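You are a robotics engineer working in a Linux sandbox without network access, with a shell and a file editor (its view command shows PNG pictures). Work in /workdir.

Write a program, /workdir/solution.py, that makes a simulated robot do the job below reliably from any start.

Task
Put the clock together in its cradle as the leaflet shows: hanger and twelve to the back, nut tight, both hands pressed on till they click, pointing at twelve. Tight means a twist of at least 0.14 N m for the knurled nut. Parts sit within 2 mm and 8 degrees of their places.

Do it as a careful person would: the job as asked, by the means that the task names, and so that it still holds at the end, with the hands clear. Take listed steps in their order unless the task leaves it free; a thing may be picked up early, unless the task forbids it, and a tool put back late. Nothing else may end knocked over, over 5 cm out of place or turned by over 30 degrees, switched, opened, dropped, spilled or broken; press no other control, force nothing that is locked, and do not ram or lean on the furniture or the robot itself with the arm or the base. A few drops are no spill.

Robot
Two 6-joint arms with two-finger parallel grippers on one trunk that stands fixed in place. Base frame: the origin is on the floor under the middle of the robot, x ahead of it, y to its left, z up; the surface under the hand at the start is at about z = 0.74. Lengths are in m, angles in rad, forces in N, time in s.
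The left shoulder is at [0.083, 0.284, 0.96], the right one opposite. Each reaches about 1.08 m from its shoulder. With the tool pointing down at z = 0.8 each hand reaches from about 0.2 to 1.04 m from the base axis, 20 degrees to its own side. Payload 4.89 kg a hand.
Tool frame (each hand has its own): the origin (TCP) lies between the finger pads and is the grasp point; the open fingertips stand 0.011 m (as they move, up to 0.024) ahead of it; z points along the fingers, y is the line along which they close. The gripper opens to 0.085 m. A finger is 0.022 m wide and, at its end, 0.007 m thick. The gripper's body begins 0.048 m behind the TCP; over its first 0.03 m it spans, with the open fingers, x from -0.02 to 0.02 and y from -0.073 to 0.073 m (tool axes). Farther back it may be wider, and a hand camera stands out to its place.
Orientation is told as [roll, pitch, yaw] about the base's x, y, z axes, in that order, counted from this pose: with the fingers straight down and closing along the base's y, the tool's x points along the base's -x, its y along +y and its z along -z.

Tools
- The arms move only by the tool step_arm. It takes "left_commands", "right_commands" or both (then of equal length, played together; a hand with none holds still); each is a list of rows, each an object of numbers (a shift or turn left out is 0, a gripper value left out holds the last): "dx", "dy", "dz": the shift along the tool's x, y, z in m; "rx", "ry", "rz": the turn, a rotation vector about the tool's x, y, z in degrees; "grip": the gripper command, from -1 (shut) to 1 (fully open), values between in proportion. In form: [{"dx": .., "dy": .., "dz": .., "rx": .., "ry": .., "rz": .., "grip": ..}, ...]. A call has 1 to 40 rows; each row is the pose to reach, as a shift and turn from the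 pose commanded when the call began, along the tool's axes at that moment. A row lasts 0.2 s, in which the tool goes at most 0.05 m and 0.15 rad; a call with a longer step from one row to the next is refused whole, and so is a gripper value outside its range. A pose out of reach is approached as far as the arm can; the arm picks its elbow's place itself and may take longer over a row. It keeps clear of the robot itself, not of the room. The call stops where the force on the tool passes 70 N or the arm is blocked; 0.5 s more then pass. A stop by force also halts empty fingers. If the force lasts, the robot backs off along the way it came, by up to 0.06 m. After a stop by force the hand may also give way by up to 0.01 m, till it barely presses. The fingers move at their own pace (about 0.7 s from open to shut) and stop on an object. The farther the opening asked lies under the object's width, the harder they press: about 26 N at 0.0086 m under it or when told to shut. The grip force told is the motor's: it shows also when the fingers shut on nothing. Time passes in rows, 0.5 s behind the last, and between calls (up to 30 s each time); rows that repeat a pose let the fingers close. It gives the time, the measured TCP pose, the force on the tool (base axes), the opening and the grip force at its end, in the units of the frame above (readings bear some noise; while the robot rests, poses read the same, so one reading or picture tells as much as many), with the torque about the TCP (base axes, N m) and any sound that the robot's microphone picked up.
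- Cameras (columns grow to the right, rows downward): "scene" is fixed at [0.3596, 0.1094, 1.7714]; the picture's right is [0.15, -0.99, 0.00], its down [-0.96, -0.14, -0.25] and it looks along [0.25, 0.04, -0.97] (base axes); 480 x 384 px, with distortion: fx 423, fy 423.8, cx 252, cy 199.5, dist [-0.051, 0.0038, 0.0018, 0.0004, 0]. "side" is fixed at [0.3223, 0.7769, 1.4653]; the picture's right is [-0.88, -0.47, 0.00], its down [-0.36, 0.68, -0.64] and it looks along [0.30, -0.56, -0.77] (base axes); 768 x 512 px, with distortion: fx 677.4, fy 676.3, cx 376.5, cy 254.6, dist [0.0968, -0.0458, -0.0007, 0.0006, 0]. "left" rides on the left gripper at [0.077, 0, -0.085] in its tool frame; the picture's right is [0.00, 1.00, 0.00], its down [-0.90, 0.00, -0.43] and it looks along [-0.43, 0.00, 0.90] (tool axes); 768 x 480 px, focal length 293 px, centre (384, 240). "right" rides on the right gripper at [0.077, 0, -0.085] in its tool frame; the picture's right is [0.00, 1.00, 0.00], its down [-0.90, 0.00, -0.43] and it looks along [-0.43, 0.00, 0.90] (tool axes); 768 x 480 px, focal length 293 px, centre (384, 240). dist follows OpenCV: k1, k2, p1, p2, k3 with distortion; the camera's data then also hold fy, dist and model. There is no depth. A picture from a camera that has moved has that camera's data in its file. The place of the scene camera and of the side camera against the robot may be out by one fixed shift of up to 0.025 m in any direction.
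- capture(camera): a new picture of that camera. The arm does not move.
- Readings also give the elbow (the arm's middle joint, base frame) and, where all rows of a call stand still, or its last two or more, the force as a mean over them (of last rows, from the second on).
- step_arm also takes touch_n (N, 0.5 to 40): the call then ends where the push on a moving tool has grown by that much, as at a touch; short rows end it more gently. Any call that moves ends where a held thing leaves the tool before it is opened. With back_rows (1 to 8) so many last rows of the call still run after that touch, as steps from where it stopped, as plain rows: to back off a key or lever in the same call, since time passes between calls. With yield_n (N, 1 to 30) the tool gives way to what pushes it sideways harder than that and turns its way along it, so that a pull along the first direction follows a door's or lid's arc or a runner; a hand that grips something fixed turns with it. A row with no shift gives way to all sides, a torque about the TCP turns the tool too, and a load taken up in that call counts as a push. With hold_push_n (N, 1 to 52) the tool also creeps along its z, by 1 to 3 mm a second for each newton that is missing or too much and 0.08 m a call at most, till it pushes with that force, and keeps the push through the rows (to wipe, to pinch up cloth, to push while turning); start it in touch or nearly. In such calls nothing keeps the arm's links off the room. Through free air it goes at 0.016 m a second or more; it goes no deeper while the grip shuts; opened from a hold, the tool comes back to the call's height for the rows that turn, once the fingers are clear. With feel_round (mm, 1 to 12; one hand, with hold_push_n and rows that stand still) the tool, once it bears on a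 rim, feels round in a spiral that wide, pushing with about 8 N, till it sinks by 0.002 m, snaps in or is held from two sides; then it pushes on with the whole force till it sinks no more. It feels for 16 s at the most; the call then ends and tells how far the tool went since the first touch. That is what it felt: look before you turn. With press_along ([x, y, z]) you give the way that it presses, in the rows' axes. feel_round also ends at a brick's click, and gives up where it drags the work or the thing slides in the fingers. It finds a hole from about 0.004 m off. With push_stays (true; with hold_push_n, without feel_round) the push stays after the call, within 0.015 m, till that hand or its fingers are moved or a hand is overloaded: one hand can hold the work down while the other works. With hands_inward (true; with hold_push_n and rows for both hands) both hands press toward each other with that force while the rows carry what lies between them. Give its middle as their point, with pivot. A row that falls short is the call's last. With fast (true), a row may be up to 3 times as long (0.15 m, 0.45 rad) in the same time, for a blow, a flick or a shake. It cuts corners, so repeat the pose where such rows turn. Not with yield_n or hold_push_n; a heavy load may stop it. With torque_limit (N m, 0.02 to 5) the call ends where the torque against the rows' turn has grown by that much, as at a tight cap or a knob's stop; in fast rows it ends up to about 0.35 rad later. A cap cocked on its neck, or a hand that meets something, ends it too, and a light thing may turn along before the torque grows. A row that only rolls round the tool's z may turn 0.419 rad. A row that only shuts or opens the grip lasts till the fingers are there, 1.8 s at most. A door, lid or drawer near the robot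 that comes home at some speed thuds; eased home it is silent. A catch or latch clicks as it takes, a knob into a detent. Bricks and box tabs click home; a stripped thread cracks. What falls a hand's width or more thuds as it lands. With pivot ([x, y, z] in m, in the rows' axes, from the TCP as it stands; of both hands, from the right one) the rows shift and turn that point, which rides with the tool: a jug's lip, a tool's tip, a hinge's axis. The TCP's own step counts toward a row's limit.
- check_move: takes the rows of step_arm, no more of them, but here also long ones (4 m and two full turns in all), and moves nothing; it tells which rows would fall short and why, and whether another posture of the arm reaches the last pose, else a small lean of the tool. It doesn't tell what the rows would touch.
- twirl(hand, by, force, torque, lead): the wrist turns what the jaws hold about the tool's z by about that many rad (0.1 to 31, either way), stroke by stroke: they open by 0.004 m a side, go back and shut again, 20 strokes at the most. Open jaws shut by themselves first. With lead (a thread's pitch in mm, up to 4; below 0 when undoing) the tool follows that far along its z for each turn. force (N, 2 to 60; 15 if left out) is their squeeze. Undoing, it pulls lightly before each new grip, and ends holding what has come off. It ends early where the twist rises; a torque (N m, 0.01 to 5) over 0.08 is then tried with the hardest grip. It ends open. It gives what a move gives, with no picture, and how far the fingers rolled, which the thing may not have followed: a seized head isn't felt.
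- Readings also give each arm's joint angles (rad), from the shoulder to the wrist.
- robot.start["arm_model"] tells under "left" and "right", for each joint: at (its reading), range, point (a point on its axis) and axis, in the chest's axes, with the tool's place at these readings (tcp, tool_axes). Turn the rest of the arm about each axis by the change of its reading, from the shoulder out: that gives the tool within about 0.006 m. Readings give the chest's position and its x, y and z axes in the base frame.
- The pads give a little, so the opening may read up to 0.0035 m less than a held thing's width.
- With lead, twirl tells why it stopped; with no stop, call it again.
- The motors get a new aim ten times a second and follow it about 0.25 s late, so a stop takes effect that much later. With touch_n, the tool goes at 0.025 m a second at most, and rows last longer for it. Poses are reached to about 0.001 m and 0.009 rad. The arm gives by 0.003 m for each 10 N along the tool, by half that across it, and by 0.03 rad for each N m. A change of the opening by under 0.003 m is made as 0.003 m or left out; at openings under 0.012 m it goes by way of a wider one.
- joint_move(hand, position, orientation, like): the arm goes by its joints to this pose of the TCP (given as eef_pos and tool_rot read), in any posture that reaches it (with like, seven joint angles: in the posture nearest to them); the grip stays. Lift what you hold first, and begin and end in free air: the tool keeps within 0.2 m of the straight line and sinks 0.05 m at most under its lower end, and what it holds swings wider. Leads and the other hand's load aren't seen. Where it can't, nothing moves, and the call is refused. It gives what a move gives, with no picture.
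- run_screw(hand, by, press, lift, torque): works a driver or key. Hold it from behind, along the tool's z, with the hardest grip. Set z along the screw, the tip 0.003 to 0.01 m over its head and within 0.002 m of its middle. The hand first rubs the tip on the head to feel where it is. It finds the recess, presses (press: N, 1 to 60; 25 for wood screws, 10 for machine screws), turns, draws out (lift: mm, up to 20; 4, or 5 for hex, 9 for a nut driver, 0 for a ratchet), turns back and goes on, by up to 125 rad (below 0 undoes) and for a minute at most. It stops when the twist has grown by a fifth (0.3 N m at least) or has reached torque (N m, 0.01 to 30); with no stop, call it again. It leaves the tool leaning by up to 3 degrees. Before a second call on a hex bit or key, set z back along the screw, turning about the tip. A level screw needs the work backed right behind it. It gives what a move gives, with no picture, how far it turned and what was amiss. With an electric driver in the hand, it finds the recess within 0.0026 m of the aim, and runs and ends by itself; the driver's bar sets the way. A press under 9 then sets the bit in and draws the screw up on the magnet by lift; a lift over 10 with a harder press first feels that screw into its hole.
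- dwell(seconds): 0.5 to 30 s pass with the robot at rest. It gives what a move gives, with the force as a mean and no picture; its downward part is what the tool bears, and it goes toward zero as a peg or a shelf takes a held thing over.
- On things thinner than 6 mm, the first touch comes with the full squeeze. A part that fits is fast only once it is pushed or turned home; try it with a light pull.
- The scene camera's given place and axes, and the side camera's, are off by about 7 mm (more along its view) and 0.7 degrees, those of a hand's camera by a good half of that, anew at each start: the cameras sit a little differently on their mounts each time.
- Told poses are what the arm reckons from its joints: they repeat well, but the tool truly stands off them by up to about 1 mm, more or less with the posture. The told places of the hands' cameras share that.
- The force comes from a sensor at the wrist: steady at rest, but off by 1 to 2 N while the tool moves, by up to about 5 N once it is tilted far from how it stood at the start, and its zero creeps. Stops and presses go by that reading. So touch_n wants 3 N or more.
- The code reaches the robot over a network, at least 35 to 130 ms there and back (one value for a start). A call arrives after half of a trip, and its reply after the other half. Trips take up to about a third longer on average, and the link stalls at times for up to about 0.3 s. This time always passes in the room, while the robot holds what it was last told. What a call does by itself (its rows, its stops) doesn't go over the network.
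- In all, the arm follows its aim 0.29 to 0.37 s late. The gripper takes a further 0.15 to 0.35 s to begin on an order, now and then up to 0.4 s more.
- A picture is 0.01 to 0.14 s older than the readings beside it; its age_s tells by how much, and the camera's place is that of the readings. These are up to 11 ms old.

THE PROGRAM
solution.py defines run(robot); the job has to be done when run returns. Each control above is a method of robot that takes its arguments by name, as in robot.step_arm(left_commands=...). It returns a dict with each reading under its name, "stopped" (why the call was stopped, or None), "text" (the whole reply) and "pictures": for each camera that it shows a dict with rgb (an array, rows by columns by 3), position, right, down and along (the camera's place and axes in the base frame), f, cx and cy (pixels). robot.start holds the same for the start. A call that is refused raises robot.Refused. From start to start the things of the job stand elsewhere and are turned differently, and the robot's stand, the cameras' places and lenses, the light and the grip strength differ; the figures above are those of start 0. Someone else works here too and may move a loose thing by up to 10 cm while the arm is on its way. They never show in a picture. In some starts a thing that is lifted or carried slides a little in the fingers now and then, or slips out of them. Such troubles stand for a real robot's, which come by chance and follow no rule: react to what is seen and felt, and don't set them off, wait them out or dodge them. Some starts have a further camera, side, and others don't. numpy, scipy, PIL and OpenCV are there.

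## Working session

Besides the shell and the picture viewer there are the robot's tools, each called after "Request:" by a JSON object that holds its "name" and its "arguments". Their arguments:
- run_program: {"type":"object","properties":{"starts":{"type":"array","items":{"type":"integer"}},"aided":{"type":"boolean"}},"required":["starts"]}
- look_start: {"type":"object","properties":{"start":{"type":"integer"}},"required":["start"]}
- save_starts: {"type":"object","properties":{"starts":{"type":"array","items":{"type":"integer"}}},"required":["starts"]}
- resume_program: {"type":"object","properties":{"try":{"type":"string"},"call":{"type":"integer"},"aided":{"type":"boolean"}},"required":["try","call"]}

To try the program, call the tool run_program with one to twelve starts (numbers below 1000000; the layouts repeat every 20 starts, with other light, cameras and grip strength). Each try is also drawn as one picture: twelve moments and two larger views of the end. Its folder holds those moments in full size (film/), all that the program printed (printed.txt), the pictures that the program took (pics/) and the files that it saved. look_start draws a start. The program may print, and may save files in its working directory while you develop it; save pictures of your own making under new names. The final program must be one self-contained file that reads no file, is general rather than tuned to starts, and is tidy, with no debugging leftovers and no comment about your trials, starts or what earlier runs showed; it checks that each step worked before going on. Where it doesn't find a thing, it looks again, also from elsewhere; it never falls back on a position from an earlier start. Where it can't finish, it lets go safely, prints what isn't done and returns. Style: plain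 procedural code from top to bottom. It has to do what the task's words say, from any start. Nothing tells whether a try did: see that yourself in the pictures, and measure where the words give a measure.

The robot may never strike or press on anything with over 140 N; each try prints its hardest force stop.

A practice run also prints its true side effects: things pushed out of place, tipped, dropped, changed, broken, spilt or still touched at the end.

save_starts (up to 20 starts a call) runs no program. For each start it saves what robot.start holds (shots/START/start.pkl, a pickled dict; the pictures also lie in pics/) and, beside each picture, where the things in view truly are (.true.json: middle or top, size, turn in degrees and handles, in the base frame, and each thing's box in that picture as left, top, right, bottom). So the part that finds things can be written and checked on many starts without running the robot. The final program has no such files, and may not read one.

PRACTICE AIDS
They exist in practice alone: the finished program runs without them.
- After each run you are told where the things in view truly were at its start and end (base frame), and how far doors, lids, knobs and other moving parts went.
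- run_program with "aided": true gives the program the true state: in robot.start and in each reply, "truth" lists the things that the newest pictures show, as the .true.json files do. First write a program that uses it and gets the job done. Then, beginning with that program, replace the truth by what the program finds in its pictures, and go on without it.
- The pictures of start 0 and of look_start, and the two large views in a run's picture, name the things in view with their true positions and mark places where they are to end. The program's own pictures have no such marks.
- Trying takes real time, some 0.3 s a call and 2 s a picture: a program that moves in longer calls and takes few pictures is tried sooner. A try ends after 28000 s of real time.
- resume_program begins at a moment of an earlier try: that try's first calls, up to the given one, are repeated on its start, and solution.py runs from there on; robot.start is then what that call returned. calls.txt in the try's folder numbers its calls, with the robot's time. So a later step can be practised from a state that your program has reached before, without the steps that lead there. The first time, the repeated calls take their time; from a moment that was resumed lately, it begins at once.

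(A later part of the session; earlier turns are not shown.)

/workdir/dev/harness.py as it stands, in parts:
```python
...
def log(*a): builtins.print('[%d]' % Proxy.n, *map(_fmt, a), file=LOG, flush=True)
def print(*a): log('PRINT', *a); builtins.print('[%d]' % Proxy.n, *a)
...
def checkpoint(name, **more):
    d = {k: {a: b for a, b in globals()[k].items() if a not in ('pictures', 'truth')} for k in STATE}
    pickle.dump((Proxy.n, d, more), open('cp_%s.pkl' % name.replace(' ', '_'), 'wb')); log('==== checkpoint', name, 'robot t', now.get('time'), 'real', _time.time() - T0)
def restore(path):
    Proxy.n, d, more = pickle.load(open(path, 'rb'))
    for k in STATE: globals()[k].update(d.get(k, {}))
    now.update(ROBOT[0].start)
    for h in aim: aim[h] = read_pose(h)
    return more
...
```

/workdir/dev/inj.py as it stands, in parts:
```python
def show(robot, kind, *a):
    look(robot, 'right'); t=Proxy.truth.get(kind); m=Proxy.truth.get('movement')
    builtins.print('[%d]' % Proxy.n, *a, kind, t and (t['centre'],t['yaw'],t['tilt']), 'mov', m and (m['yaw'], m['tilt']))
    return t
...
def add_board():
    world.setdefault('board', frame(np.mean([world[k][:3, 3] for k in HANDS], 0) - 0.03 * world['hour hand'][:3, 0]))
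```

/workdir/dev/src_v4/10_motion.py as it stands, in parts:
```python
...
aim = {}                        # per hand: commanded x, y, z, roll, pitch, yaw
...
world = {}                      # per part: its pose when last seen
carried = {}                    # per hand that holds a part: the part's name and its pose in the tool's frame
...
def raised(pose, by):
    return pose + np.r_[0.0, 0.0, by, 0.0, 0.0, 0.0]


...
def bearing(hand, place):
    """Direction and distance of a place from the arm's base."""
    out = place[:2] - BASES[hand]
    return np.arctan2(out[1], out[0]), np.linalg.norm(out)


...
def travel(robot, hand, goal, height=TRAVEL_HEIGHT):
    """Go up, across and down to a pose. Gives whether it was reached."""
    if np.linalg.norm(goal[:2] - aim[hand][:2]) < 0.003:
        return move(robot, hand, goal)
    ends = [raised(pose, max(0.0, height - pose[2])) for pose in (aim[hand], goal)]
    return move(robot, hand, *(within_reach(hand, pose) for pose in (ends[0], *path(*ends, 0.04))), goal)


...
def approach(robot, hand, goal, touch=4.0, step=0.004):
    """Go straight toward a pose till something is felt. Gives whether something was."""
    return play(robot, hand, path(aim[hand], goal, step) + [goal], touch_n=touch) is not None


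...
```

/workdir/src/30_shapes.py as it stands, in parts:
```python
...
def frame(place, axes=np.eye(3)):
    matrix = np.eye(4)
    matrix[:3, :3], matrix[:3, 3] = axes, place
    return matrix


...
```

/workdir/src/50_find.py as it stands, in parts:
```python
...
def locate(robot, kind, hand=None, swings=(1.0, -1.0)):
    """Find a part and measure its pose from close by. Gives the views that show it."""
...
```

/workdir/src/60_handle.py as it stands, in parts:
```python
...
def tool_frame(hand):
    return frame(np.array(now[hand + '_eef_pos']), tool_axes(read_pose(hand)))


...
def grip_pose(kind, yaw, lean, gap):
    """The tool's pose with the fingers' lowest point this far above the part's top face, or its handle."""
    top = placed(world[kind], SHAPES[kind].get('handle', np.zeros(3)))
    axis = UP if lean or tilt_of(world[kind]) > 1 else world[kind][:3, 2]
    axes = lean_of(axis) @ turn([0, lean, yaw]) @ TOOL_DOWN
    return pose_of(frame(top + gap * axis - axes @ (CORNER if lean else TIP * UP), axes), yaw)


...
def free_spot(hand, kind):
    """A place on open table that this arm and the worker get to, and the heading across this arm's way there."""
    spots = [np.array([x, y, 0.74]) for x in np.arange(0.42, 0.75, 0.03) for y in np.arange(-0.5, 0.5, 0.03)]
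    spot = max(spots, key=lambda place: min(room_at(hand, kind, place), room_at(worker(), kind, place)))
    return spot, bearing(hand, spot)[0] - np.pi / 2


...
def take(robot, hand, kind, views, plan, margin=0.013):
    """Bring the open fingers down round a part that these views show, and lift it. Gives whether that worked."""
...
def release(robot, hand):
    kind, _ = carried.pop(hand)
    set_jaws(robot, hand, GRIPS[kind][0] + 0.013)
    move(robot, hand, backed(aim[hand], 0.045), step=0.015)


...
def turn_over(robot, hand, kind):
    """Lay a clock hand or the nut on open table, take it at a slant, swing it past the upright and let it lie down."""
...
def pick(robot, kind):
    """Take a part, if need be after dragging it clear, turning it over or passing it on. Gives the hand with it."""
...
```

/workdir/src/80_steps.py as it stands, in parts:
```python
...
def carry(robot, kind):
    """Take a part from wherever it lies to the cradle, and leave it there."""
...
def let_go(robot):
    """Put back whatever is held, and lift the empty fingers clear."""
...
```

```bash
cd /workdir; cat src/80_steps.py; cat dev/inj.py dev/r2.py dev/build.sh dev/harness.py
```

```text
TIGHT, FIRM = 0.17, 0.24        # N m: the twist that the nut has to resist, and that of a last stroke for good measure
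PLAY = 0.025                    # tightening the nut turns the whole clock this far in its cradle


def clicked(kind):
    """Whether this hand, and any under it, have clicked on and not popped off again."""
    heard = ' '.join(sounds)
    return heard.count('snap') + heard.count('click') - heard.count('pop') > HANDS.index(kind)


def carry(robot, kind):
    """Take a part from wherever it lies to the cradle, and leave it there."""
    if kind == 'dial':
        return carry_dial(robot)
    try:
        hand = pick(robot, kind)
    except Trouble:
        if kind not in TOPPLED or kind in world:
            raise
        hand = pick(robot, TOPPLED[kind])
    set_down(robot, hand, kind)
    world[kind] = seat_of(kind)
    release(robot, hand)


def over_nut(robot, hand, rise):
    """Put the open fingers round the nut, with the tool straight."""
    pose = tool_pose(seat_of('nut')[:3, 3] + (TIP - 0.0052 + rise) * UP)
    if aim[hand][2] > pose[2] + 0.01:
        set_jaws(robot, hand, 0.032)
        travel(robot, hand, raised(pose, 0.03))
    go(robot, hand, pose, step=0.01)


def twirl(robot, hand, angle, torque):
    """Turn the nut, clockwise for an angle above zero. Gives whether it resisted this twist."""
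    wrist = now[hand + '_joint angles'][-1]
    note(robot.twirl(hand=hand, by=angle, force=15, torque=torque, lead=float(np.sign(angle))))
    aim[hand][5] -= now[hand + '_joint angles'][-1] - wrist
    log('twirl', angle, torque, np.degrees(aim[hand][5]), np.degrees(now[hand + '_tool_rot'][2]), now['stopped'])
    aim[hand] = read_pose(hand)
    return 'torque' in str(now['stopped'])


def leave_nut(robot, hand):
    set_jaws(robot, hand, 0.032)
    move(robot, hand, raised(aim[hand], 0.04), step=0.015)


def tighten_nut(robot, hand):
    """Run the nut down turn by turn till it resists."""
    for turns in range(12):
        over_nut(robot, hand, 0.0 if turns else 0.002)
        if twirl(robot, hand, 2 * np.pi, TIGHT):
            over_nut(robot, hand, 0.0)
            twirl(robot, hand, 1.0, FIRM)
            return leave_nut(robot, hand)
        if turns and now['stopped']:
            break
    leave_nut(robot, hand)
    raise Trouble('the nut does not come tight')


def lift_off(robot, hand):
    """Ease off and spread the fingertips before lifting them: under load they may have closed on the shaft."""
    move(robot, hand, raised(read_pose(hand), 0.001))
    set_jaws(robot, hand, 0.02)
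    move(robot, hand, raised(aim[hand], 0.04), step=0.015)


def tap_down(robot, hand, kind):
    """Stroke down the bush with a fingertip on each side of it, so that no washer hangs there."""
    seat = seat_of(kind)
    for yaw in (0.8, -0.8):
        pose = tool_pose(seat[:3, 3] + (TIP + 0.001) * UP, yaw)
        set_jaws(robot, hand, 0.012)
        travel(robot, hand, raised(pose, 0.035))
        touched = approach(robot, hand, pose, touch=8.0)
        log('tap', touched, (read_pose(hand) - pose) * 1000)
        lift_off(robot, hand)
        if not touched:
            return


def press_hand(robot, hand, kind):
    """Press on a hand's hub with the fingertips, one on each side of the pin, till it clicks."""
    seat = seat_of(kind)
    pose = tool_pose(seat[:3, 3] + TIP * UP, yaw_of(seat))
    set_jaws(robot, hand, 0.008)
    travel(robot, hand, raised(pose, 0.015))
    approach(robot, hand, raised(pose, -0.002))
    for force in (18.0, 26.0, 34.0):
        if not clicked(kind):
            push(robot, hand, force)
    lift_off(robot, hand)
    if not clicked(kind):
        raise Trouble(f'the {kind} did not click')


def askew(kind):
    """The turn that would make a seated part point to the back."""
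    return wrap(yaw_of(seat_of(kind)) - yaw_of(world[kind]))


def roll_tool(robot, hand, angle, **options):
    goal = aim[hand] + [0, 0, 0, 0, 0, angle]
    play(robot, hand, path(aim[hand], goal, 0.01) + [goal] * 2, **options)
    aim[hand] = read_pose(hand)


def turn_hand(robot, hand, kind):
    """Take a seated hand by its hub and turn it to twelve."""
    pose = tool_pose(world[kind][:3, 3] + (TIP - 0.005) * UP, wrap(2 * yaw_of(world[kind])) / 2 + HUB_FLATS)
    set_jaws(robot, hand, 0.024)
    travel(robot, hand, raised(pose, 0.02))
    if not approach(robot, hand, pose) and shut_on(robot, hand, kind):
        roll_tool(robot, hand, askew(kind), torque_limit=0.15)
    set_jaws(robot, hand, 0.024)
    move(robot, hand, raised(aim[hand], 0.04), step=0.015)


def turn_dial(robot, hand):
    """Turn the loose dial's twelve to the back, with a fingertip on each side of the shaft."""
    angle = askew('dial') + DIAL_LEAD
    pose = tool_pose(world['dial'][:3, 3] + TIP * UP, -angle / 2)
    set_jaws(robot, hand, 0.044)
    travel(robot, hand, raised(pose, 0.035))
    if approach(robot, hand, raised(pose, -0.005)):
        roll_tool(robot, hand, angle, hold_push_n=8.0)
    move(robot, hand, raised(aim[hand], 0.05), step=0.015)


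def on_seat(robot, hand, kind, rise=0.0):
    """Look whether a part sits on its seat, or this far above it. If so, note how it and the shaft now lie."""
    seat, shape = frame(rise * UP) @ seat_of(kind), SHAPES[kind]
    set_jaws(robot, hand, 0.05)
    height = 0.11 if kind in ('movement', 'dial') else 0.07
    views = views_from_above(robot, hand, seat[:3, 3], height, (1.0, 0.0, -1.0))
    if kind == 'rubber washer':
        return rubber_shows(views, seat)
    pose, support = refine(views, kind, orient(views, kind, seat))
    colour = agreement(views, shape['cues'][:1], pose[None, :3, 3], pose[None, :3, :3])[0]
    off = pose[:3, 3] - seat[:3, 3]
    log('on seat', kind, pose, 'off', off * 1000, 'support', support, 'colour', colour)
    keep(kind, views[-1], pose)
    if min(support, colour) < 0.4 or np.linalg.norm(off[:2]) > 0.003 or abs(off[2]) > 0.0022 or tilt_of(pose) > 0.11:
        return False
    if kind == 'movement' and abs(wrap(yaw_of(pose) - yaw_of(seat))) > 0.1:
        return False
    world[kind] = pose
    if kind in ('brass washer', 'nut') and not rise:
        world['movement'][2, 3] += off[2]
    if kind in HANDS:
        world['movement'][:2, 3] = pose[:2, 3]
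    else:
        posts = [(radius, max(low, SEATS.get(kind, 0.0) + rise + 0.001), high) for radius, low, high in SHAFT]
        world['movement'] = fit(views, [], posts, world['movement'], [0.001] * 2 + [1e-5] * 4)[0]
    if kind in ('nut', *HANDS):
        world['dial'] = refine(views, 'dial', orient(views, 'dial', world['dial']))[0]
        log('dial', world['dial'])
    log('shaft', world['movement'])
    return True


def arrived(robot, hand, kind):
    """Whether a part has got to its place, fastened or not."""
    if kind in WASHERS:
        tap_down(robot, hand, kind)
    elif kind in HANDS and clicked(kind):
        return True
    return any(on_seat(robot, hand, kind, rise) for rise in {0.0, STAND_OFF.get(kind, 0.0)})


def let_go(robot):
    """Put back whatever is held, and lift the empty fingers clear."""
    for hand in list(carried):
        kind = carried[hand][0]
        note(robot.dwell(seconds=1.0))
        if not loaded(hand):
            world[kind] = frame(np.r_[read_pose(hand)[:2], LOW])
            del carried[hand]
        elif holding(hand, kind) or kind.endswith(('movement', 'dial')):
            put_down(robot, hand)
        else:
            lay_flat(robot, hand)
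    if abs(aim['right'][3]) > 1:
        set_jaws(robot, 'right', 0.024)
        approach(robot, 'right', backed(aim['right'], 0.04), touch=8.0)
        turn_tool_down(robot)
    for hand in aim:
        if hand != worker():
            park(robot, hand)
        elif aim[hand][2] < 0.88:
            move(robot, hand, raised(aim[hand], TRAVEL_HEIGHT - aim[hand][2]))


def set_straight(robot, hand, kind, slack):
    """Turn what points amiss: a hand if its tip is off by more than slack. Gives whether all pointed right."""
    if kind in HANDS and abs(askew('dial')) > 0.14:
        raise Trouble('the clock has turned in its cradle')
    if kind in HANDS and abs(askew(kind)) * SHAPES[kind]['length'] > slack:
        turn_hand(robot, hand, kind)
    elif kind == 'nut' and abs(askew('dial') - PLAY) > 0.085:
        over_nut(robot, hand, 0.0)
        twirl(robot, hand, -2.0, 0.6)
        leave_nut(robot, hand)
        if on_seat(robot, hand, kind):
            turn_dial(robot, hand)
    elif kind == 'dial' and abs(askew('dial') + DIAL_LEAD) > 0.05:
        turn_dial(robot, hand)
    else:
        return True
    return False


def fit_part(robot, kind):
    """Bring a part, fasten it and check it. After a mishap, begin anew from what is seen."""
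    if kind not in HANDS[1:]:
        sounds.clear()
    for attempt in range(8):
        try:
            let_go(robot)
            if not (attempt and arrived(robot, worker(), kind)):
                carry(robot, kind)
            hand = worker()
            if kind in WASHERS:
                tap_down(robot, hand, kind)
            elif kind == 'nut':
                tighten_nut(robot, hand)
            elif kind in HANDS and not clicked(kind):
                press_hand(robot, hand, kind)
            if on_seat(robot, hand, kind) and set_straight(robot, hand, kind, 0.003 + 0.0002 * attempt):
                return
            print(f'The {kind} did not sit right.')
        except (Trouble, robot.Refused) as trouble:
            print(f'With the {kind}: {trouble}.')
    raise Trouble(f'the {kind} could not be fitted')


def run(robot):
    note(robot.start)
    for state in (aim, world, carried):
        state.clear()
    for hand in BASES:
        aim[hand], mount[hand] = read_pose(hand), np.zeros(6)
        set_balance(hand, [look(robot, hand)])
    steps = list(STEPS)
    try:
        find_parts(robot)
        calibrate_camera(robot, 'right', 'rubber washer')
        calibrate_camera(robot, 'left', 'dial')
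        while steps:
            checkpoint(steps[0])
            fit_part(robot, steps[0])
            steps.pop(0)
        print('The clock is put together.')
    except (Trouble, robot.Refused) as trouble:
        print(f'Not done: {", ".join(steps)} ({trouble}).')
    try:
        let_go(robot)
        for hand in BASES:
            park(robot, hand)
    except (Trouble, robot.Refused) as trouble:
        print(f'The arms could not be parked ({trouble}).')
def show(robot, kind, *a):
    look(robot, 'right'); t=Proxy.truth.get(kind); m=Proxy.truth.get('movement')
    builtins.print('[%d]' % Proxy.n, *a, kind, t and (t['centre'],t['yaw'],t['tilt']), 'mov', m and (m['yaw'], m['tilt']))
    return t
def drop_at(robot, kind, place, yaw=0.0, pitch=0.0, roll=0.0, rel=False):
    """dev: carry the part to a place and let it fall; then react as to a slip"""
    hand = pick(robot, kind)
    try:
        if rel: place, yaw = aim[hand][:3] + place, aim[hand][5] + yaw
        travel(robot, hand, tool_pose(place, yaw, pitch, roll), place[2] if rel else 0.89)
        set_jaws(robot, hand, 0.04); robot.dwell(seconds=2)
        go(robot, hand, tool_pose(np.r_[place[:2], max(place[2], 0.88)]))
    except Trouble as e: builtins.print('real', e)
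    show(robot, kind, 'dropped')
    let_go(robot)
def fit_show(robot, kind):
    try: fit_part(robot, kind)
    except Trouble as e: builtins.print('FAILED', e)
    show(robot, kind, 'fitted')
_restore = None
def add_board():
    world.setdefault('board', frame(np.mean([world[k][:3, 3] for k in HANDS], 0) - 0.03 * world['hour hand'][:3, 0]))

def main(robot):
    restore('/workdir/runs/075_start4306/cp_brass_washer.pkl')
    carried['right'] = 'brass washer', frame(np.array([0, 0, 0.0176]), TOOL_DOWN)
    log('w', now['right_width'] * 1000)
    let_go(robot)
    show(robot, 'brass washer', 'laid')
    fit_show(robot, 'brass washer')
#!/bin/bash
# build.sh [main.py] : dev build
cd /workdir; (cat src/[1-8]*.py $1; cat dev/harness.py) > solution.py; python3 -m py_compile solution.py && echo built


# ---- development harness
import pickle, time as _time, os, builtins
np.set_printoptions(precision=1, suppress=True, linewidth=220)
KEPT = []; ROBOT = []; LOG = open('log.txt', 'w'); T0 = _time.time()
NAMES = {'clock movement': 'movement', 'poured clock face': 'dial', 'knurled nut': 'nut'}
def _fmt(a):
    if isinstance(a, np.ndarray) and a.shape == (4, 4):
        return '%s yaw %.1f tilt %.1f' % (a[:3, 3] * 1000, np.degrees(yaw_of(a)), np.degrees(tilt_of(a)))
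    if isinstance(a, (float, np.floating)): return '%.3f' % a
    return str(a)
def log(*a): builtins.print('[%d]' % Proxy.n, *map(_fmt, a), file=LOG, flush=True)
def print(*a): log('PRINT', *a); builtins.print('[%d]' % Proxy.n, *a)
def keep(name, view, pose=None):
    KEPT.append((Proxy.n, name, {k: v for k, v in view.items() if k in ('hand', 'rgb', 'f', 'centre', 'opening', 'place', 'axes', 'truth')}, pose))
    t = view.get('truth', {}).get(name.replace(' in hand', ''))
    if t and pose is not None:
        log('      truth', name, np.array(t['centre']) * 1000, 'yaw', (t['yaw'] + 270) % 360 - 180, 'tilt', t['tilt'], 'z', t['foot_top_z'])
class Proxy:
    n = 0; truth = {}
    def __init__(s, r): s.r = r; s.start = r.start; s.Refused = r.Refused; s.f = open('trace.txt', 'w')
    def __getattr__(s, name):
        def call(**k):
            try: o = getattr(s.r, name)(**k)
            except s.r.Refused as e:
                log('REFUSED', name, str(e)[:300]); raise
            Proxy.n += 1
            if name == 'capture':
                t = o.get('truth') or []
                if isinstance(t, dict): t = t.get('things', [])
                Proxy.truth = {NAMES.get(x['name'], x['name']): x for x in t}
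            if name not in ('capture', 'check_move'):
                h = k.get('hand') or ('left' if 'left_commands' in k else 'right')
                line = '%d %s %s t%.0f p%s r%s F%s w%.1f g%.0f %s' % (Proxy.n, name, h[0], o['time'], np.array(o[h + '_eef_pos']) * 1000, np.degrees(o[h + '_tool_rot']), np.array(o[h + '_wrist_force']), o[h + '_width'] * 1000, o[h + '_grip_force'], {a: b for a, b in k.items() if 'commands' not in a and a not in ('hand', 'like')} or '')
                extra = [l for l in o['text'].split('\n') if not l.startswith(('left', 'right', 'time', 'chest', 'truth')) and 'joints allow' not in l]
                s.f.write(line + ' | ' + ' '.join(extra) + '\n'); s.f.flush()
                if (o['stopped'] and 'as much as was asked' not in o['text']) or 'heard' in o['text'] or 'feel_round' in k or VERBOSE: log('   ', line, '|', ' '.join(extra)[:400])
            return o
        return call
VERBOSE = False
STATE = ('aim', 'mount', 'balance', 'world', 'now', 'carried')
def checkpoint(name, **more):
    d = {k: {a: b for a, b in globals()[k].items() if a not in ('pictures', 'truth')} for k in STATE}
    pickle.dump((Proxy.n, d, more), open('cp_%s.pkl' % name.replace(' ', '_'), 'wb')); log('==== checkpoint', name, 'robot t', now.get('time'), 'real', _time.time() - T0)
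def restore(path):
    Proxy.n, d, more = pickle.load(open(path, 'rb'))
    for k in STATE: globals()[k].update(d.get(k, {}))
    now.update(ROBOT[0].start)
    for h in aim: aim[h] = read_pose(h)
    return more
if 'main' not in globals(): main = run
def run(robot):
    ROBOT.append(robot)
    try: main(Proxy(robot))
    finally:
        log('end, real', _time.time() - T0)
        pickle.dump((KEPT, mount, balance), open('kept.pkl', 'wb'))
_look = look
def look(robot, hand):
    v = _look(robot, hand); v['truth'] = Proxy.truth; keep('view', v); return v
```

```bash
cd /workdir; ls runs | tail -40; ls runs/042_start35; grep -n "checkpoint" runs/042_start35/log.txt; sed -n 208,216p runs/042_start35/calls.txt; df -h . | tail -1; for r in runs/07[1357]_*; do awk '/checkpoint nut/{f=1} /checkpoint hour/{f=0} f&&/lowered/{print}' $r/log.txt 2>/dev/null; done | head -50
```

```text
074_start117
074_start119
074_start120
075_start3312
075_start3313
075_start3314
075_start3315
075_start3316
075_start3317
075_start3318
075_start3319
075_start4303
075_start4306
075_start4309
075_start4311
076_start4306
077_start5300
077_start5301
077_start5302
077_start5303
077_start5304
077_start5305
077_start5306
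077_start5307
077_start5308
077_start5309
077_start5310
077_start5311
078_start400
078_start402
078_start403
078_start404
078_start406
078_start408
078_start411
078_start412
078_start414
078_start416
078_start417
078_start418
calls.txt
cp_brass_washer.pkl
cp_dial.pkl
cp_hour_hand.pkl
cp_minute_hand.pkl
cp_movement.pkl
cp_nut.pkl
cp_rubber_washer.pkl
film
film.png
kept.pkl
log.txt
printed.txt
solution.py
trace.txt
13:[65] ==== checkpoint movement robot t 103.900 real 122.321
28:[98] ==== checkpoint rubber washer robot t 161.700 real 169.278
41:[129] ==== checkpoint dial robot t 211.700 real 216.584
67:[181] ==== checkpoint brass washer robot t 308.000 real 304.011
82:[212] ==== checkpoint nut robot t 359.400 real 346.110
98:[256] ==== checkpoint hour hand robot t 607.000 real 797.207
114:[288] ==== checkpoint minute hand robot t 660.900 real 855.796
208 353.9 s capture
209 356.6 s step_arm
210 356.7 s capture
211 359.4 s step_arm
212 359.5 s capture
213 363.5 s step_arm
214 363.6 s capture
215 367.7 s step_arm
216 367.8 s capture
/dev/vda        252G   25G   58G  30% /
[242] lowered [ 0.4 -0.2 -0.   0.  -3.  -0.5]
[243] lowered [-0.  -0.1 -0.2  2.  -2.   0.6]
[271] lowered [-0.3  0.1  0.3  2.  -2.   2.3]
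[240] lowered [ 0.1 -0.2  0.8  0.   2.  -1.7]
[242] lowered [ 0.  -0.   0.8 -2.  -4.   3. ]
[238] lowered [-0.1  0.   0.2 -2.   0.  -0.3]
[311] lowered [ 0.4  0.3 -0.3 -4.  -4.  -1.3]
[244] lowered [ 0.4  0.2  0.2  0.  -2.  -3.5]
[245] lowered [ 0.1 -0.2  0.6  2.   0.   1.2]
[240] lowered [-0.  -0.1 -0.2  0.  -2.  -6. ]
[243] lowered [ 0.2 -0.   0.5  0.  -2.   2.4]
[239] lowered [-0.2 -0.4  0.5  0.   0.  -4. ]
[243] lowered [ 0.5 -0.   0.3  0.  -3.  -2.9]
[243] lowered [ 0.2 -0.1  1.1  2.   0.   0.7]
[243] lowered [ 0.1  0.3  0.2 -2.   1.   0.9]
[259] lowered [ 0.6 -0.5  0.4  0.   0.   3.6]
[240] lowered [ 0.2  0.3 -0.1  2.  -2.  -5.5]
[249] lowered [ 0.1  0.   0.8  0.  -2.  -4.4]
[277] lowered [ 0.2  0.6  0.3  2.   3.  -3.8]
[253] lowered [ 0.4 -0.   0.2  2.  -2.   0.5]
[285] lowered [-0.2  0.2  0.7  3.   2.   0.9]
[241] lowered [ 0.2  0.  -0.6 -9.  -3.   4.9]
[266] lowered [-0.3 -0.1  0.8  2.   1.  -2.2]
[242] lowered [0.  0.3 0.1 0.  0.  1.9]
[242] lowered [-0.3 -0.3  0.4  2.  -2.   0.3]
[238] lowered [-0.1 -0.3  0.2  2.  -3.  -6.1]
[241] lowered [-0.1 -0.2  0.4  2.  -2.   1.1]
[259] lowered [ 0.5  0.1 -0.7  2.  -2.  -2.1]
[239] lowered [ 0.2  0.5  0.1  0.  -5.   2.6]
[268] lowered [-0.1  0.5 -0.2 -4.   2.   5.6]
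[244] lowered [ 0.4 -0.2  0.1  0.   3.  -3.1]
[243] lowered [ 0.2 -0.   0.6 -2.   1.   1. ]
[244] lowered [ 0.6 -0.1 -0.   2.   2.  -0.2]
[243] lowered [ 0.  -0.2  0.2  2.   2.  -0.6]
[245] lowered [ 0.4 -0.1 -0.1 -2.   2.   2.3]
```

```bash
cd /workdir; awk '/checkpoint nut/{f=1} f' runs/078_start402/log.txt | cut -c1-200 | grep -v "truth view" | head -70
```

```text
[345] ==== checkpoint nut robot t 583.900 real 696.260
[349] locate nut [ 590.1 -276.9  745.8] yaw -0.0 tilt 0.0
[353] low look [ 590.1 -276.8  746.2] yaw -0.0 tilt 0.0 0.780 yaw 30.000 lean 0.000
[353]       truth nut [ 591. -277.  744.] yaw -47.000 tilt 0 z [0.74, 0.747]
[355] at depth [-0.4  0.2  0.  -0.   2.   0.4] 0.706
[355]       truth nut [ 591. -277.  744.] yaw -47.000 tilt 0 z [0.74, 0.747]
[358] in hand nut [-0.6  0.1 18.1] was [-0.2 -0.4 18. ] [ 590.3 -276.4  771.5] yaw 0.0 tilt 0.3 support 0.649 0.672 slide 0.458
[358]       truth nut in hand [ 590. -276.  769.] yaw -47.000 tilt 0 z [0.765, 0.773]
[360] in hand nut [-0.7  0.1 18.2] was [-0.6  0.1 18.1] [590.7 -19.4 782.1] yaw 0.1 tilt 0.3 support 0.771 0.790 slide 0.097
[360]       truth nut in hand [591. -20. 780.] yaw -47.000 tilt 0 z [0.776, 0.783]
[361]     361 step_arm r t612 p[632.9 170.3 884.6] r[-0.1 -0.2  0.6] F[-0.2 -0.3  0. ] w32.5 g0  | heard: thud
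[363] INJECT nut at [-1.6  0.4 83. ] lies [ -32.5 -151.9  -57.6] 180
[363] PRINT With the nut: the right arm stopped: injected drop.
[371] on seat nut [634.6 169.9 826.8] yaw 0.5 tilt 0.0 off [ 0.3 -0.  -7. ] support 0.655 colour -0.456
[371]       truth nut [602.  18. 744.] yaw -179.000 tilt 180 z [0.74, 0.747]
[378] on seat nut [633.  171.8 834.6] yaw 1.8 tilt 17.4 off [-1.3  1.9 -4.6] support 0.438 colour -0.276
[378]       truth nut [602.  18. 744.] yaw -179.000 tilt 180 z [0.74, 0.747]
[382] locate nut None
[402] locate nut [601.4  18.1 746. ] yaw -3.8 tilt 0.0
[406] low look [601.4  18.2 746.2] yaw -3.8 tilt 0.0 0.810 yaw 45.000 lean 0.000
[406]       truth nut [602.  18. 744.] yaw -179.000 tilt 180 z [0.74, 0.747]
[408] at depth [ 0.3 -0.2  6.2 -2.  -2.   0.6] 0.805
[408]       truth nut [602.  18. 744.] yaw -179.000 tilt 180 z [0.74, 0.747]
[413] locate nut [601.4  18.2 746. ] yaw 0.0 tilt 0.0
[418] low look [601.4  18.3 746.2] yaw -0.0 tilt 0.0 0.801 yaw 110.000 lean 0.000
[418]       truth nut [602.  18. 744.] yaw -179.000 tilt 180 z [0.74, 0.747]
[420] at depth [ 0.4  0.2  6.7  2.   2.  -3.9] 0.764
[420]       truth nut [602.  18. 744.] yaw -179.000 tilt 180 z [0.74, 0.747]
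[425] locate nut [601.3  18.2 745.7] yaw -0.0 tilt 0.0
[425] drag [-0.9  0.4  0. ] [  0.   40.1 -64.1] 0.020
[435] locate nut [591.1  25.8 746. ] yaw 0.0 tilt 0.0
[439] locate nut [591.1  25.9 745.6] yaw -3.8 tilt 0.0
[443] low look [591.1  26.  745.9] yaw -3.8 tilt 0.0 0.808 yaw 45.000 lean 0.000
[443]       truth nut [592.  26. 744.] yaw -179.000 tilt 180 z [0.74, 0.747]
[445] at depth [-0.   0.3  0.4  2.  -0.  -0.4] 0.825
[445]       truth nut [592.  26. 744.] yaw -179.000 tilt 180 z [0.74, 0.747]
[448] in hand nut [-0.3  0.1 18.6] was [ 0.2 -0.3 18.5] [591.2  26.5 770.1] yaw -3.7 tilt 0.2 support 0.742 0.768 slide 0.458
[448]       truth nut in hand [591.  26. 768.] yaw -179.000 tilt 180 z [0.764, 0.772]
[450] in hand nut [-0.3  0.1 18.7] was [-0.3  0.1 18.6] [634.3 170.2 865.9] yaw -48.1 tilt 0.8 support 0.729 0.730 slide 0.103
[450]       truth nut in hand [634. 170. 864.] yaw 136.000 tilt 180 z [0.861, 0.868]
[452] lowered [-0.3  0.3 -1.6 -2.  -2.  -0.5]
[458] twirl 6.283 0.170 -0.057 -0.115 None
[460] twirl 6.283 0.170 0.011 -0.057 None
[462] twirl 6.283 0.170 -0.401 -0.115 None
[464] twirl 6.283 0.170 0.241 0.115 None
[466] twirl 6.283 0.170 0.046 0.000 None
[468] twirl 6.283 0.170 -0.115 -0.229 None
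[470] twirl 6.283 0.170 -0.172 0.000 None
[472] twirl 6.283 0.170 0.057 0.000 None
[474] twirl 6.283 0.170 0.115 0.229 None
[476] twirl 6.283 0.170 0.115 -0.115 None
[478] twirl 6.283 0.170 0.011 0.115 None
[480] twirl 6.283 0.170 0.046 0.115 None
[482] PRINT With the nut: the nut does not come tight.
[489] on seat nut [634.8 169.4 833.7] yaw 0.5 tilt 0.0 off [ 0.4 -0.6  0. ] support 0.749 colour 0.757
[489]       truth nut [635. 170. 831.] yaw 134.000 tilt 180 z [0.828, 0.835]
[489] dial [635.5 169.5 824.5] yaw -64.6 tilt 0.0
[489] shaft [634.7 169.4 817.1] yaw 0.5 tilt 0.0
[493] twirl 6.283 0.170 0.172 0.286 None
[495] twirl 6.283 0.170 -0.206 -0.401 None
[497] twirl 6.283 0.170 0.160 0.229 None
[499] twirl 6.283 0.170 -0.206 -0.286 None
[501] twirl 6.283 0.170 0.092 0.229 None
[503] twirl 6.283 0.170 -0.092 -0.229 None
[505] twirl 6.283 0.170 0.172 0.401 None
[507] twirl 6.283 0.170 -0.057 -0.115 None
[509] twirl 6.283 0.170 -0.447 -0.401 None
[511] twirl 6.283 0.170 0.046 0.115 None
[513] twirl 6.283 0.170 -0.241 -0.286 None
[515] twirl 6.283 0.170 0.493 0.516 None
```

```bash
cd /workdir; cat > dev/r2.py <<'EOF'
def main(robot):
    restore('/workdir/runs/042_start35/cp_nut.pkl')
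    add_board()
    try:
        hand = pick(robot, 'nut')
        turn_over(robot, hand, 'nut')
        let_go(robot)
        show(robot, 'nut', 'turned')
        log('noted', world['nut'])
        try:
            carry(robot, 'nut')
        except Trouble as e:
            print('trouble', e)
        let_go(robot)
        show(robot, 'nut', 'after carry')
        log('noted', world['nut'])
        locate(robot, 'nut')
        show(robot, 'nut', 'located')
    except Trouble as e:
        print('trouble', e)
EOF
dev/build.sh "dev/inj.py dev/r2.py"
```

```text
built
```

Request:
{"name": "resume_program", "arguments": {"try": "runs/042_start35", "call": 212, "aided": true}}

```text
start 35: the program ran to its end; ended at 521 s after 86 calls; force stops 0; side effects: none; picture: runs/079_start35/film.png
truly, at the start (base frame, m): clock movement middle [0.743, 0.03, 0.763], turned -95.0 degrees; rubber washer middle [0.557, -0.087, 0.756], turned -101.0 degrees; poured clock face middle [0.606, 0.312, 0.818], turned -41.0 degrees; brass washer middle [0.547, -0.141, 0.756], turned -101.0 degrees; knurled nut middle [0.622, -0.355, 0.744], turned 87.0 degrees; hour hand middle [0.659, -0.133, 0.758], turned -101.0 degrees; minute hand middle [0.658, -0.194, 0.758], turned -101.0 degrees; dial rest middle [0.606, 0.312, 0.777], turned -69.0 degrees; clock parts board middle [0.613, -0.154, 0.747], turned -101.0 degrees
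truly, at the end (base frame, m): clock movement middle [0.696, 0.12, 0.825], turned -90.0 degrees; rubber washer middle [0.686, 0.12, 0.819], turned -134.0 degrees; poured clock face middle [0.686, 0.12, 0.823], turned -86.0 degrees; brass washer middle [0.686, 0.12, 0.827], turned -134.0 degrees; knurled nut middle [0.72, -0.396, 0.744], turned 81.0 degrees; hour hand middle [0.659, -0.133, 0.758], turned -101.0 degrees; minute hand middle [0.658, -0.194, 0.758], turned -101.0 degrees; clock parts board middle [0.613, -0.154, 0.747], turned -101.0 degrees; leaflet middle [0.922, 0.004, 0.873], turned -91.0 degrees
[248] turned nut ([0.722, -0.393, 0.744], -75.0, 180) mov (-90.0, 0)
[291] trouble the nut met no thread and has been turned over
[293] after carry nut ([0.72, -0.396, 0.744], 81.0, 0) mov (-90.0, 0)
[298] located nut ([0.72, -0.396, 0.744], 81.0, 0) mov (-90.0, 0)
```

```bash
cd /workdir; grep -v "truth view" runs/079_start35/log.txt | cut -c1-220
```

```text
[213] miss right [-1.5 -0.1 -0.9 -2.   0.  -5. ]
[217] locate nut [ 622.2 -354.9  747.4] yaw -0.0 tilt 0.0
[221] low look [ 622.1 -354.9  747. ] yaw -0.0 tilt 0.0 0.717 yaw 25.000 lean 0.000
[221]       truth nut [ 622. -355.  744.] yaw 177.000 tilt 0 z [0.74, 0.747]
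[223] at depth [ 0.6  0.3 -0.3  2.   0.   3.7] 0.740
[223]       truth nut [ 622. -355.  744.] yaw 177.000 tilt 0 z [0.74, 0.747]
[233] locate nut [ 720.4 -410.   747.2] yaw 4.1 tilt 0.0
[237] low look [ 720.4 -409.9  747.3] yaw 4.1 tilt 0.0 0.825 yaw -89.132 lean 1.150
[237]       truth nut [ 720. -410.  744.] yaw 177.000 tilt 0 z [0.74, 0.747]
[239] at depth [-0.  -0.1 -0.  -2.  -1.  -4.4] 0.899
[239]       truth nut [ 720. -410.  744.] yaw 177.000 tilt 0 z [0.74, 0.747]
[241] squeeze 0.900 20.600 2.700
[248] noted [ 719.5 -375.   746. ] yaw 0.0 tilt 0.0
[252] locate nut [ 722.6 -392.8  747.2] yaw -4.1 tilt 0.0
[256] low look [ 722.6 -392.8  747. ] yaw -4.1 tilt 0.0 0.706 yaw 20.000 lean 0.000
[256]       truth nut [ 722. -393.  744.] yaw 15.000 tilt 180 z [0.74, 0.747]
[258] at depth [ 0.1 -0.   0.4 -2.  -2.  -2.1] 0.729
[258]       truth nut [ 722. -393.  744.] yaw 15.000 tilt 180 z [0.74, 0.747]
[261] in hand nut [ 0.3 -0.1 18.4] was [ 0.2  0.1 18.5] [ 722.5 -393.   771.4] yaw -4.0 tilt 1.3 support 0.697 0.696 slide 0.247
[261]       truth nut in hand [ 722. -393.  768.] yaw 15.000 tilt 180 z [0.765, 0.772]
[263] in hand nut [ 0.4 -0.1 18.4] was [ 0.3 -0.1 18.4] [664.1 -69.8 781.7] yaw -4.1 tilt 2.2 support 0.754 0.758 slide 0.147
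[263]       truth nut in hand [664. -70. 779.] yaw 15.000 tilt 180 z [0.775, 0.782]
[265] in hand nut [ 0.4  0.  18.4] was [ 0.4 -0.1 18.4] [684.2 120.3 867.6] yaw -23.6 tilt 2.5 support 0.749 0.753 slide 0.102
[265]       truth nut in hand [684. 120. 864.] yaw -5.000 tilt 180 z [0.861, 0.868]
[267] lowered [-0.2 -0.2 -1.4  4.  -2.   0.2] False
[270] miss right [ 1.1  0.4  1.2 -1.4 -0.2  0. ]
[278] locate nut [ 720.5 -410.3  747.4] yaw 0.0 tilt 0.0
[282] low look [ 720.4 -410.4  747.2] yaw 0.0 tilt 0.0 0.863 yaw -89.132 lean 1.150
[282]       truth nut [ 720. -410.  744.] yaw 6.000 tilt 180 z [0.74, 0.747]
[284] at depth [-0.  -0.1  0.2  7.   2.   7.6] 0.895
[284]       truth nut [ 720. -410.  744.] yaw 6.000 tilt 180 z [0.74, 0.747]
[286] squeeze 0.900 20.600 1.800
[291] PRINT trouble the nut met no thread and has been turned over
[293] noted [ 719.5 -375.   746. ] yaw 0.0 tilt 0.0
[297] locate nut [ 720.2 -396.5  747.2] yaw -0.0 tilt 0.0
[298] end, real 616.049
```

View /workdir/runs/079_start35/film.png

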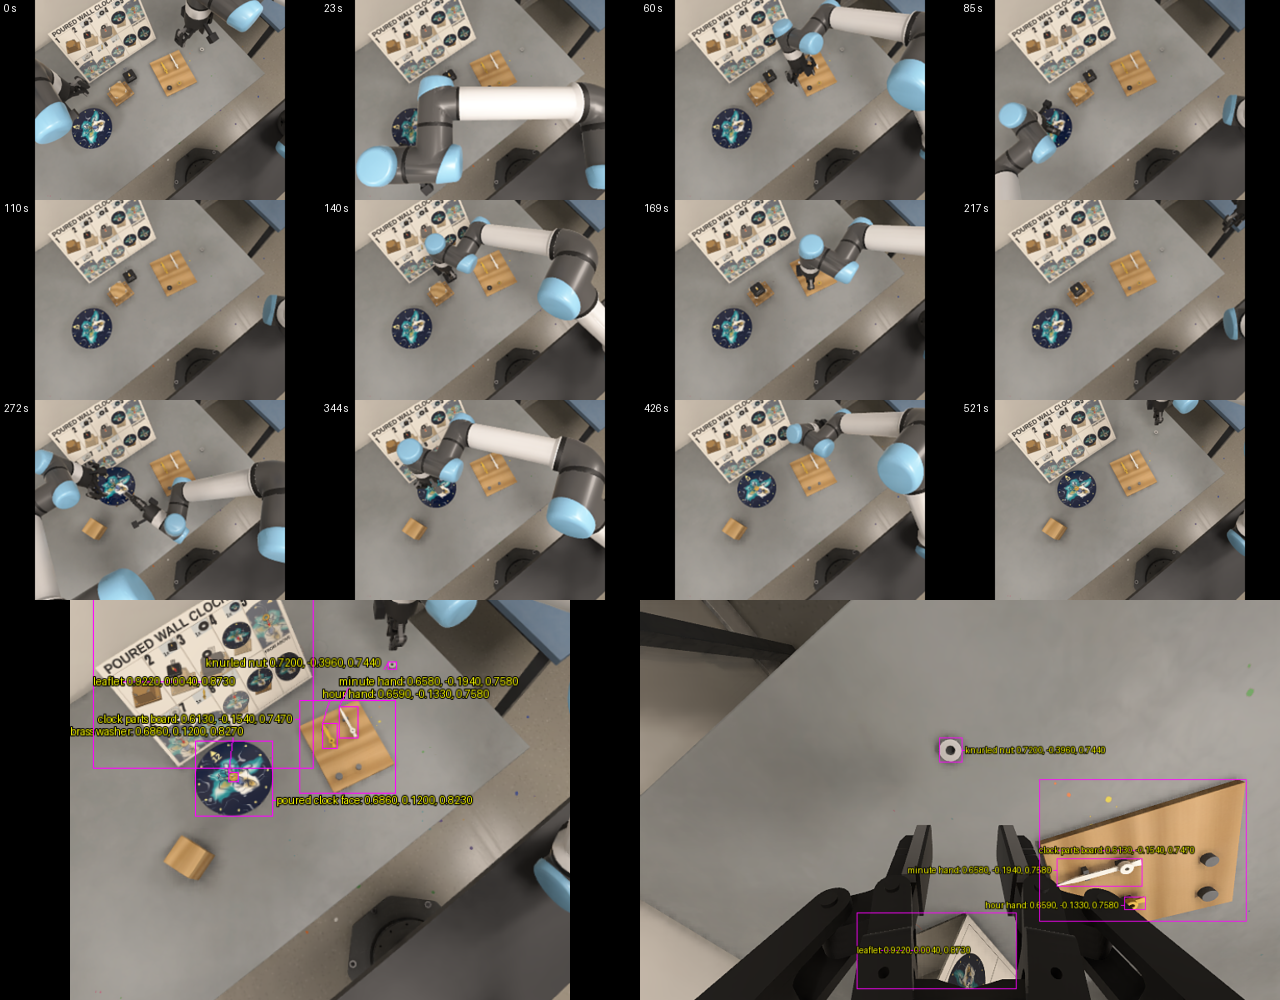

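```bash
cd /workdir; cat > dev/r2.py <<'EOF'
def main(robot):
    restore('/workdir/runs/042_start35/cp_nut.pkl')
    add_board()
    try:
        kind = 'nut'
        views = locate(robot, kind)
        hand = 'right'
        yaw = bearing(hand, world[kind][:3, 3])[0] - np.pi / 2 - 0.6
        take(robot, hand, kind, views, (yaw, 1.15, 0.006))
        spot, yaw = free_spot(hand, kind)
        world[kind] = frame(spot + [-0.1, 0, 0.007])
        held = carried[hand][1]
        goal = grip_pose(kind, yaw, 1.15 - np.pi / 2, 0.1)
        travel(robot, hand, goal, 0.86)
        low = (tool_frame(hand) @ held @ np.array([0, 0, -0.0035, 1]))[2] - 0.003 - 0.0105 - 0.74
        log('to go down', low)
        approach(robot, hand, raised(aim[hand], -low))
        release(robot, hand)
        let_go(robot)
        show(robot, 'nut', 'stood')
        checkpoint('stood')
        try:
            carry(robot, 'nut')
        except Trouble as e:
            print('trouble', e)
        let_go(robot)
        show(robot, 'nut', 'after carry')
    except Trouble as e:
        print('trouble', e)
EOF
dev/build.sh "dev/inj.py dev/r2.py"
```

```text
built
```

Request:
{"name": "resume_program", "arguments": {"try": "runs/042_start35", "call": 212, "aided": true}}

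```text
start 35: the program ran to its end; ended at 678 s after 155 calls; force stops 0; side effects: none; picture: runs/080_start35/film.png
truly, at the start (base frame, m): clock movement middle [0.743, 0.03, 0.763], turned -95.0 degrees; rubber washer middle [0.557, -0.087, 0.756], turned -101.0 degrees; poured clock face middle [0.606, 0.312, 0.818], turned -41.0 degrees; brass washer middle [0.547, -0.141, 0.756], turned -101.0 degrees; knurled nut middle [0.622, -0.355, 0.744], turned 87.0 degrees; hour hand middle [0.659, -0.133, 0.758], turned -101.0 degrees; minute hand middle [0.658, -0.194, 0.758], turned -101.0 degrees; dial rest middle [0.606, 0.312, 0.777], turned -69.0 degrees; clock parts board middle [0.613, -0.154, 0.747], turned -101.0 degrees
truly, at the end (base frame, m): clock movement middle [0.696, 0.12, 0.825], turned -90.0 degrees; poured clock face middle [0.686, 0.12, 0.823], turned -86.0 degrees; brass washer middle [0.686, 0.12, 0.827], turned -134.0 degrees; knurled nut middle [0.7, -0.391, 0.751], turned 0.0 degrees; hour hand middle [0.659, -0.133, 0.758], turned -101.0 degrees; minute hand middle [0.658, -0.194, 0.758], turned -101.0 degrees; dial rest middle [0.606, 0.312, 0.777], turned -69.0 degrees; clock parts board middle [0.613, -0.154, 0.747], turned -101.0 degrees
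[233] stood nut ([0.62, -0.408, 0.751], 180.0, 90) mov (-90.0, 0)
[366] trouble the nut was not found
[367] after carry nut None mov (-90.0, 0)
```

```bash
cd /workdir; grep -v "truth view" runs/080_start35/log.txt | cut -c1-220
```

```text
[216] locate nut [ 622.1 -354.9  747.2] yaw 0.0 tilt 0.0
[221] low look [ 622.  -354.9  746.9] yaw -0.0 tilt 0.0 0.831 yaw -117.767 lean 1.150
[221]       truth nut [ 622. -355.  744.] yaw 177.000 tilt 0 z [0.74, 0.747]
[223] at depth [-0.   0.3 -0.2 -4.  -2.  -5.6] 0.857
[223]       truth nut [ 622. -355.  744.] yaw 177.000 tilt 0 z [0.74, 0.747]
[225] squeeze 0.900 20.600 1.400
[227] to go down 0.094
[233] ==== checkpoint stood robot t 405.100 real 71.609
[237] locate nut None
[257] locate nut None
[261] locate nut None
[265] locate nut None
[269] locate nut None
[305] locate standing nut [ 620.5 -407.5  760.8] yaw 0.6 tilt 0.0
[309] low look [ 620.5 -407.6  760.9] yaw 0.5 tilt 0.0 0.685 yaw 0.648 lean 0.000
[311] at depth [ 0.2  0.3  0.2  2.  -3.   0.7] 0.602
[322] locate nut None
[342] locate nut None
[346] locate nut None
[350] locate nut None
[366] PRINT trouble the nut was not found
[367] end, real 480.403
```

```bash
cd /workdir; awk '$1>=311 && $1<=322' runs/080_start35/trace.txt | cut -c1-200; cat dev/k.py | head -30; ls runs/080_start35/pics | sed -n 1,200p | tr '\n' ' ' | cut -c1-1500
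```

```text
312 step_arm r t576 p[ 620.7 -407.4  773.1] r[ 0.1 -0.2  0.7] F[-0.3 -0.1  0. ] w7.3 g30  | 
313 step_arm r t577 p[ 620.7 -407.4  797.9] r[ 0.1 -0.2  0.7] F[ 0.   0.1 -0.9] w7.3 g30  | 
314 step_arm r t580 p[ 720.2 -410.2  857.7] r[34.4  0.2  1. ] F[ 1.   0.  -0.3] w7.3 g30  | 
315 step_arm r t585 p[ 720.1 -409.8  778. ] r[34.5  0.2  1. ] F[ 1.  -0.1 -0.6] w7.3 g30 {'touch_n': 4.0} | 
316 step_arm r t586 p[ 720.1 -409.8  778.1] r[34.4  0.2  1. ] F[ 1.3  0.2 -0.5] w7.3 g30 {'touch_n': 4.0} | 
317 step_arm r t587 p[ 720.2 -409.8  778.1] r[34.4  0.2  1. ] F[ 1.1 -0.1 -0.4] w19.6 g0  | 
318 step_arm r t589 p[ 719.9 -435.6  815.1] r[34.4  0.1  0.9] F[ 1.1  0.  -0.8] w19.6 g0  | 
319 step_arm r t593 p[ 719.7 -409.9  885.3] r[-0.3  0.  57.5] F[ 0.   0.1 -0.2] w19.6 g0  | 
321 step_arm r t598 p[ 720.  -410.2  885.3] r[  0.    0.  -57.2] F[-0.1  0.2 -0.1] w19.9 g0  | 
import glob,pickle,os,sys
for f in sorted(glob.glob('/workdir/src/[1-8]*.py')): exec(compile(open(f).read(),f,'exec'))
np.set_printoptions(precision=2,suppress=True,linewidth=200)
def log(*a): pass
def keep(*a): pass
def load(run):
    d=glob.glob(f'/workdir/runs/{run}*')[0]
    K,m,b=pickle.load(open(d+'/kept.pkl','rb')); mount.update(m); balance.update(b)
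    return K,{n:v for n,name,v,p in K if name=='view'}
def grid(ims,cols,name='a'):
    ims=list(ims); H=max(i.shape[0] for i in ims); W=max(i.shape[1] for i in ims)
    ims=[cv2.copyMakeBorder(i,0,H-i.shape[0],0,W-i.shape[1],0) for i in ims]
    while len(ims)%cols: ims.append(np.zeros_like(ims[0]))
    cv2.imwrite(f'/workdir/v/{name}.png',np.vstack([np.hstack(ims[i:i+cols]) for i in range(0,len(ims),cols)]))
def draw(view,edges,posts,pose,half=40,z=6,at=None,label='',gain=1):
    c=np.round(project(view,(pose[:3,3] if at is None else at)[None])[0]).astype(int)
    im=cv2.getRectSubPix(view['rgb'],(2*half+1,2*half+1),tuple(map(float,c)))[:,:,::-1]
    im=cv2.resize(im,None,fx=z,fy=z,interpolation=cv2.INTER_CUBIC if z>=1 else cv2.INTER_AREA)
    if gain!=1: im=(255*(im/255.)**(1/gain)).astype('u1')
    if edges or posts:
      for q in drawn_edges(view,edges,posts,pose)[1]:
        u=((q-c+half+.5)*z-.5).round().astype(int)
        if 0<=u[0]<im.shape[1] and 0<=u[1]<im.shape[0]: im[u[1],u[0]]=(0,0,255); im[max(u[1]-1,0),u[0]]=(0,0,255)
    cv2.putText(im,str(label),(3,14),0,.5,(0,255,0)); return im
def tip(view): return view['place']+view['axes'][:,2]*0.022
if __name__=='__main__':
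    # k.py run mode n...   mode: f full (half size), F full, t tip crop, p posed
    K,V=load(sys.argv[1]); mode=sys.argv[2]; ns=list(map(int,sys.argv[3:])); ims=[]
    for n in ns:
        if mode in 'fF':
249_right.json 249_right.png 251_right.json 251_right.png 253_right.json 253_right.png 259_right.json 259_right.png 261_right.json 261_right.png 272_right.json 272_right.png 274_right.json 274_right.png 276_right.json 276_right.png 278_right.json 278_right.png 280_right.json 280_right.png 282_right.json 282_right.png 285_right.json 285_right.png 287_right.json 287_right.png 289_right.json 289_right.png 291_right.json 291_right.png 293_right.json 293_right.png 295_right.json 295_right.png 298_right.json 298_right.png 300_right.json 300_right.png 302_right.json 302_right.png 304_right.json 304_right.png 306_right.json 306_right.png 308_right.json 308_right.png 310_right.json 310_right.png 313_right.json 313_right.png 315_right.json 315_right.png 317_right.json 317_right.png 319_right.json 319_right.png 321_right.json 321_right.png 323_right.json 323_right.png 325_right.json 325_right.png 327_right.json 327_right.png 330_right.json 330_right.png 332_right.json 332_right.png 334_right.json 334_right.png 336_right.json 336_right.png 338_right.json 338_right.png 340_right.json 340_right.png 342_right.json 342_right.png 344_right.json 344_right.png 347_right.json 347_right.png 349_right.json 349_right.png 353_right.json 353_right.png 355_right.json 355_right.png 365_right.json 365_right.png 367_right.json 367_right.png 369_right.json 369_right.png 371_right.json 371_right.png 373_right.json 373_right.png 375_right.json 375_right.png 377_right.json 377_right.png 379_right.json 379_ri
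```

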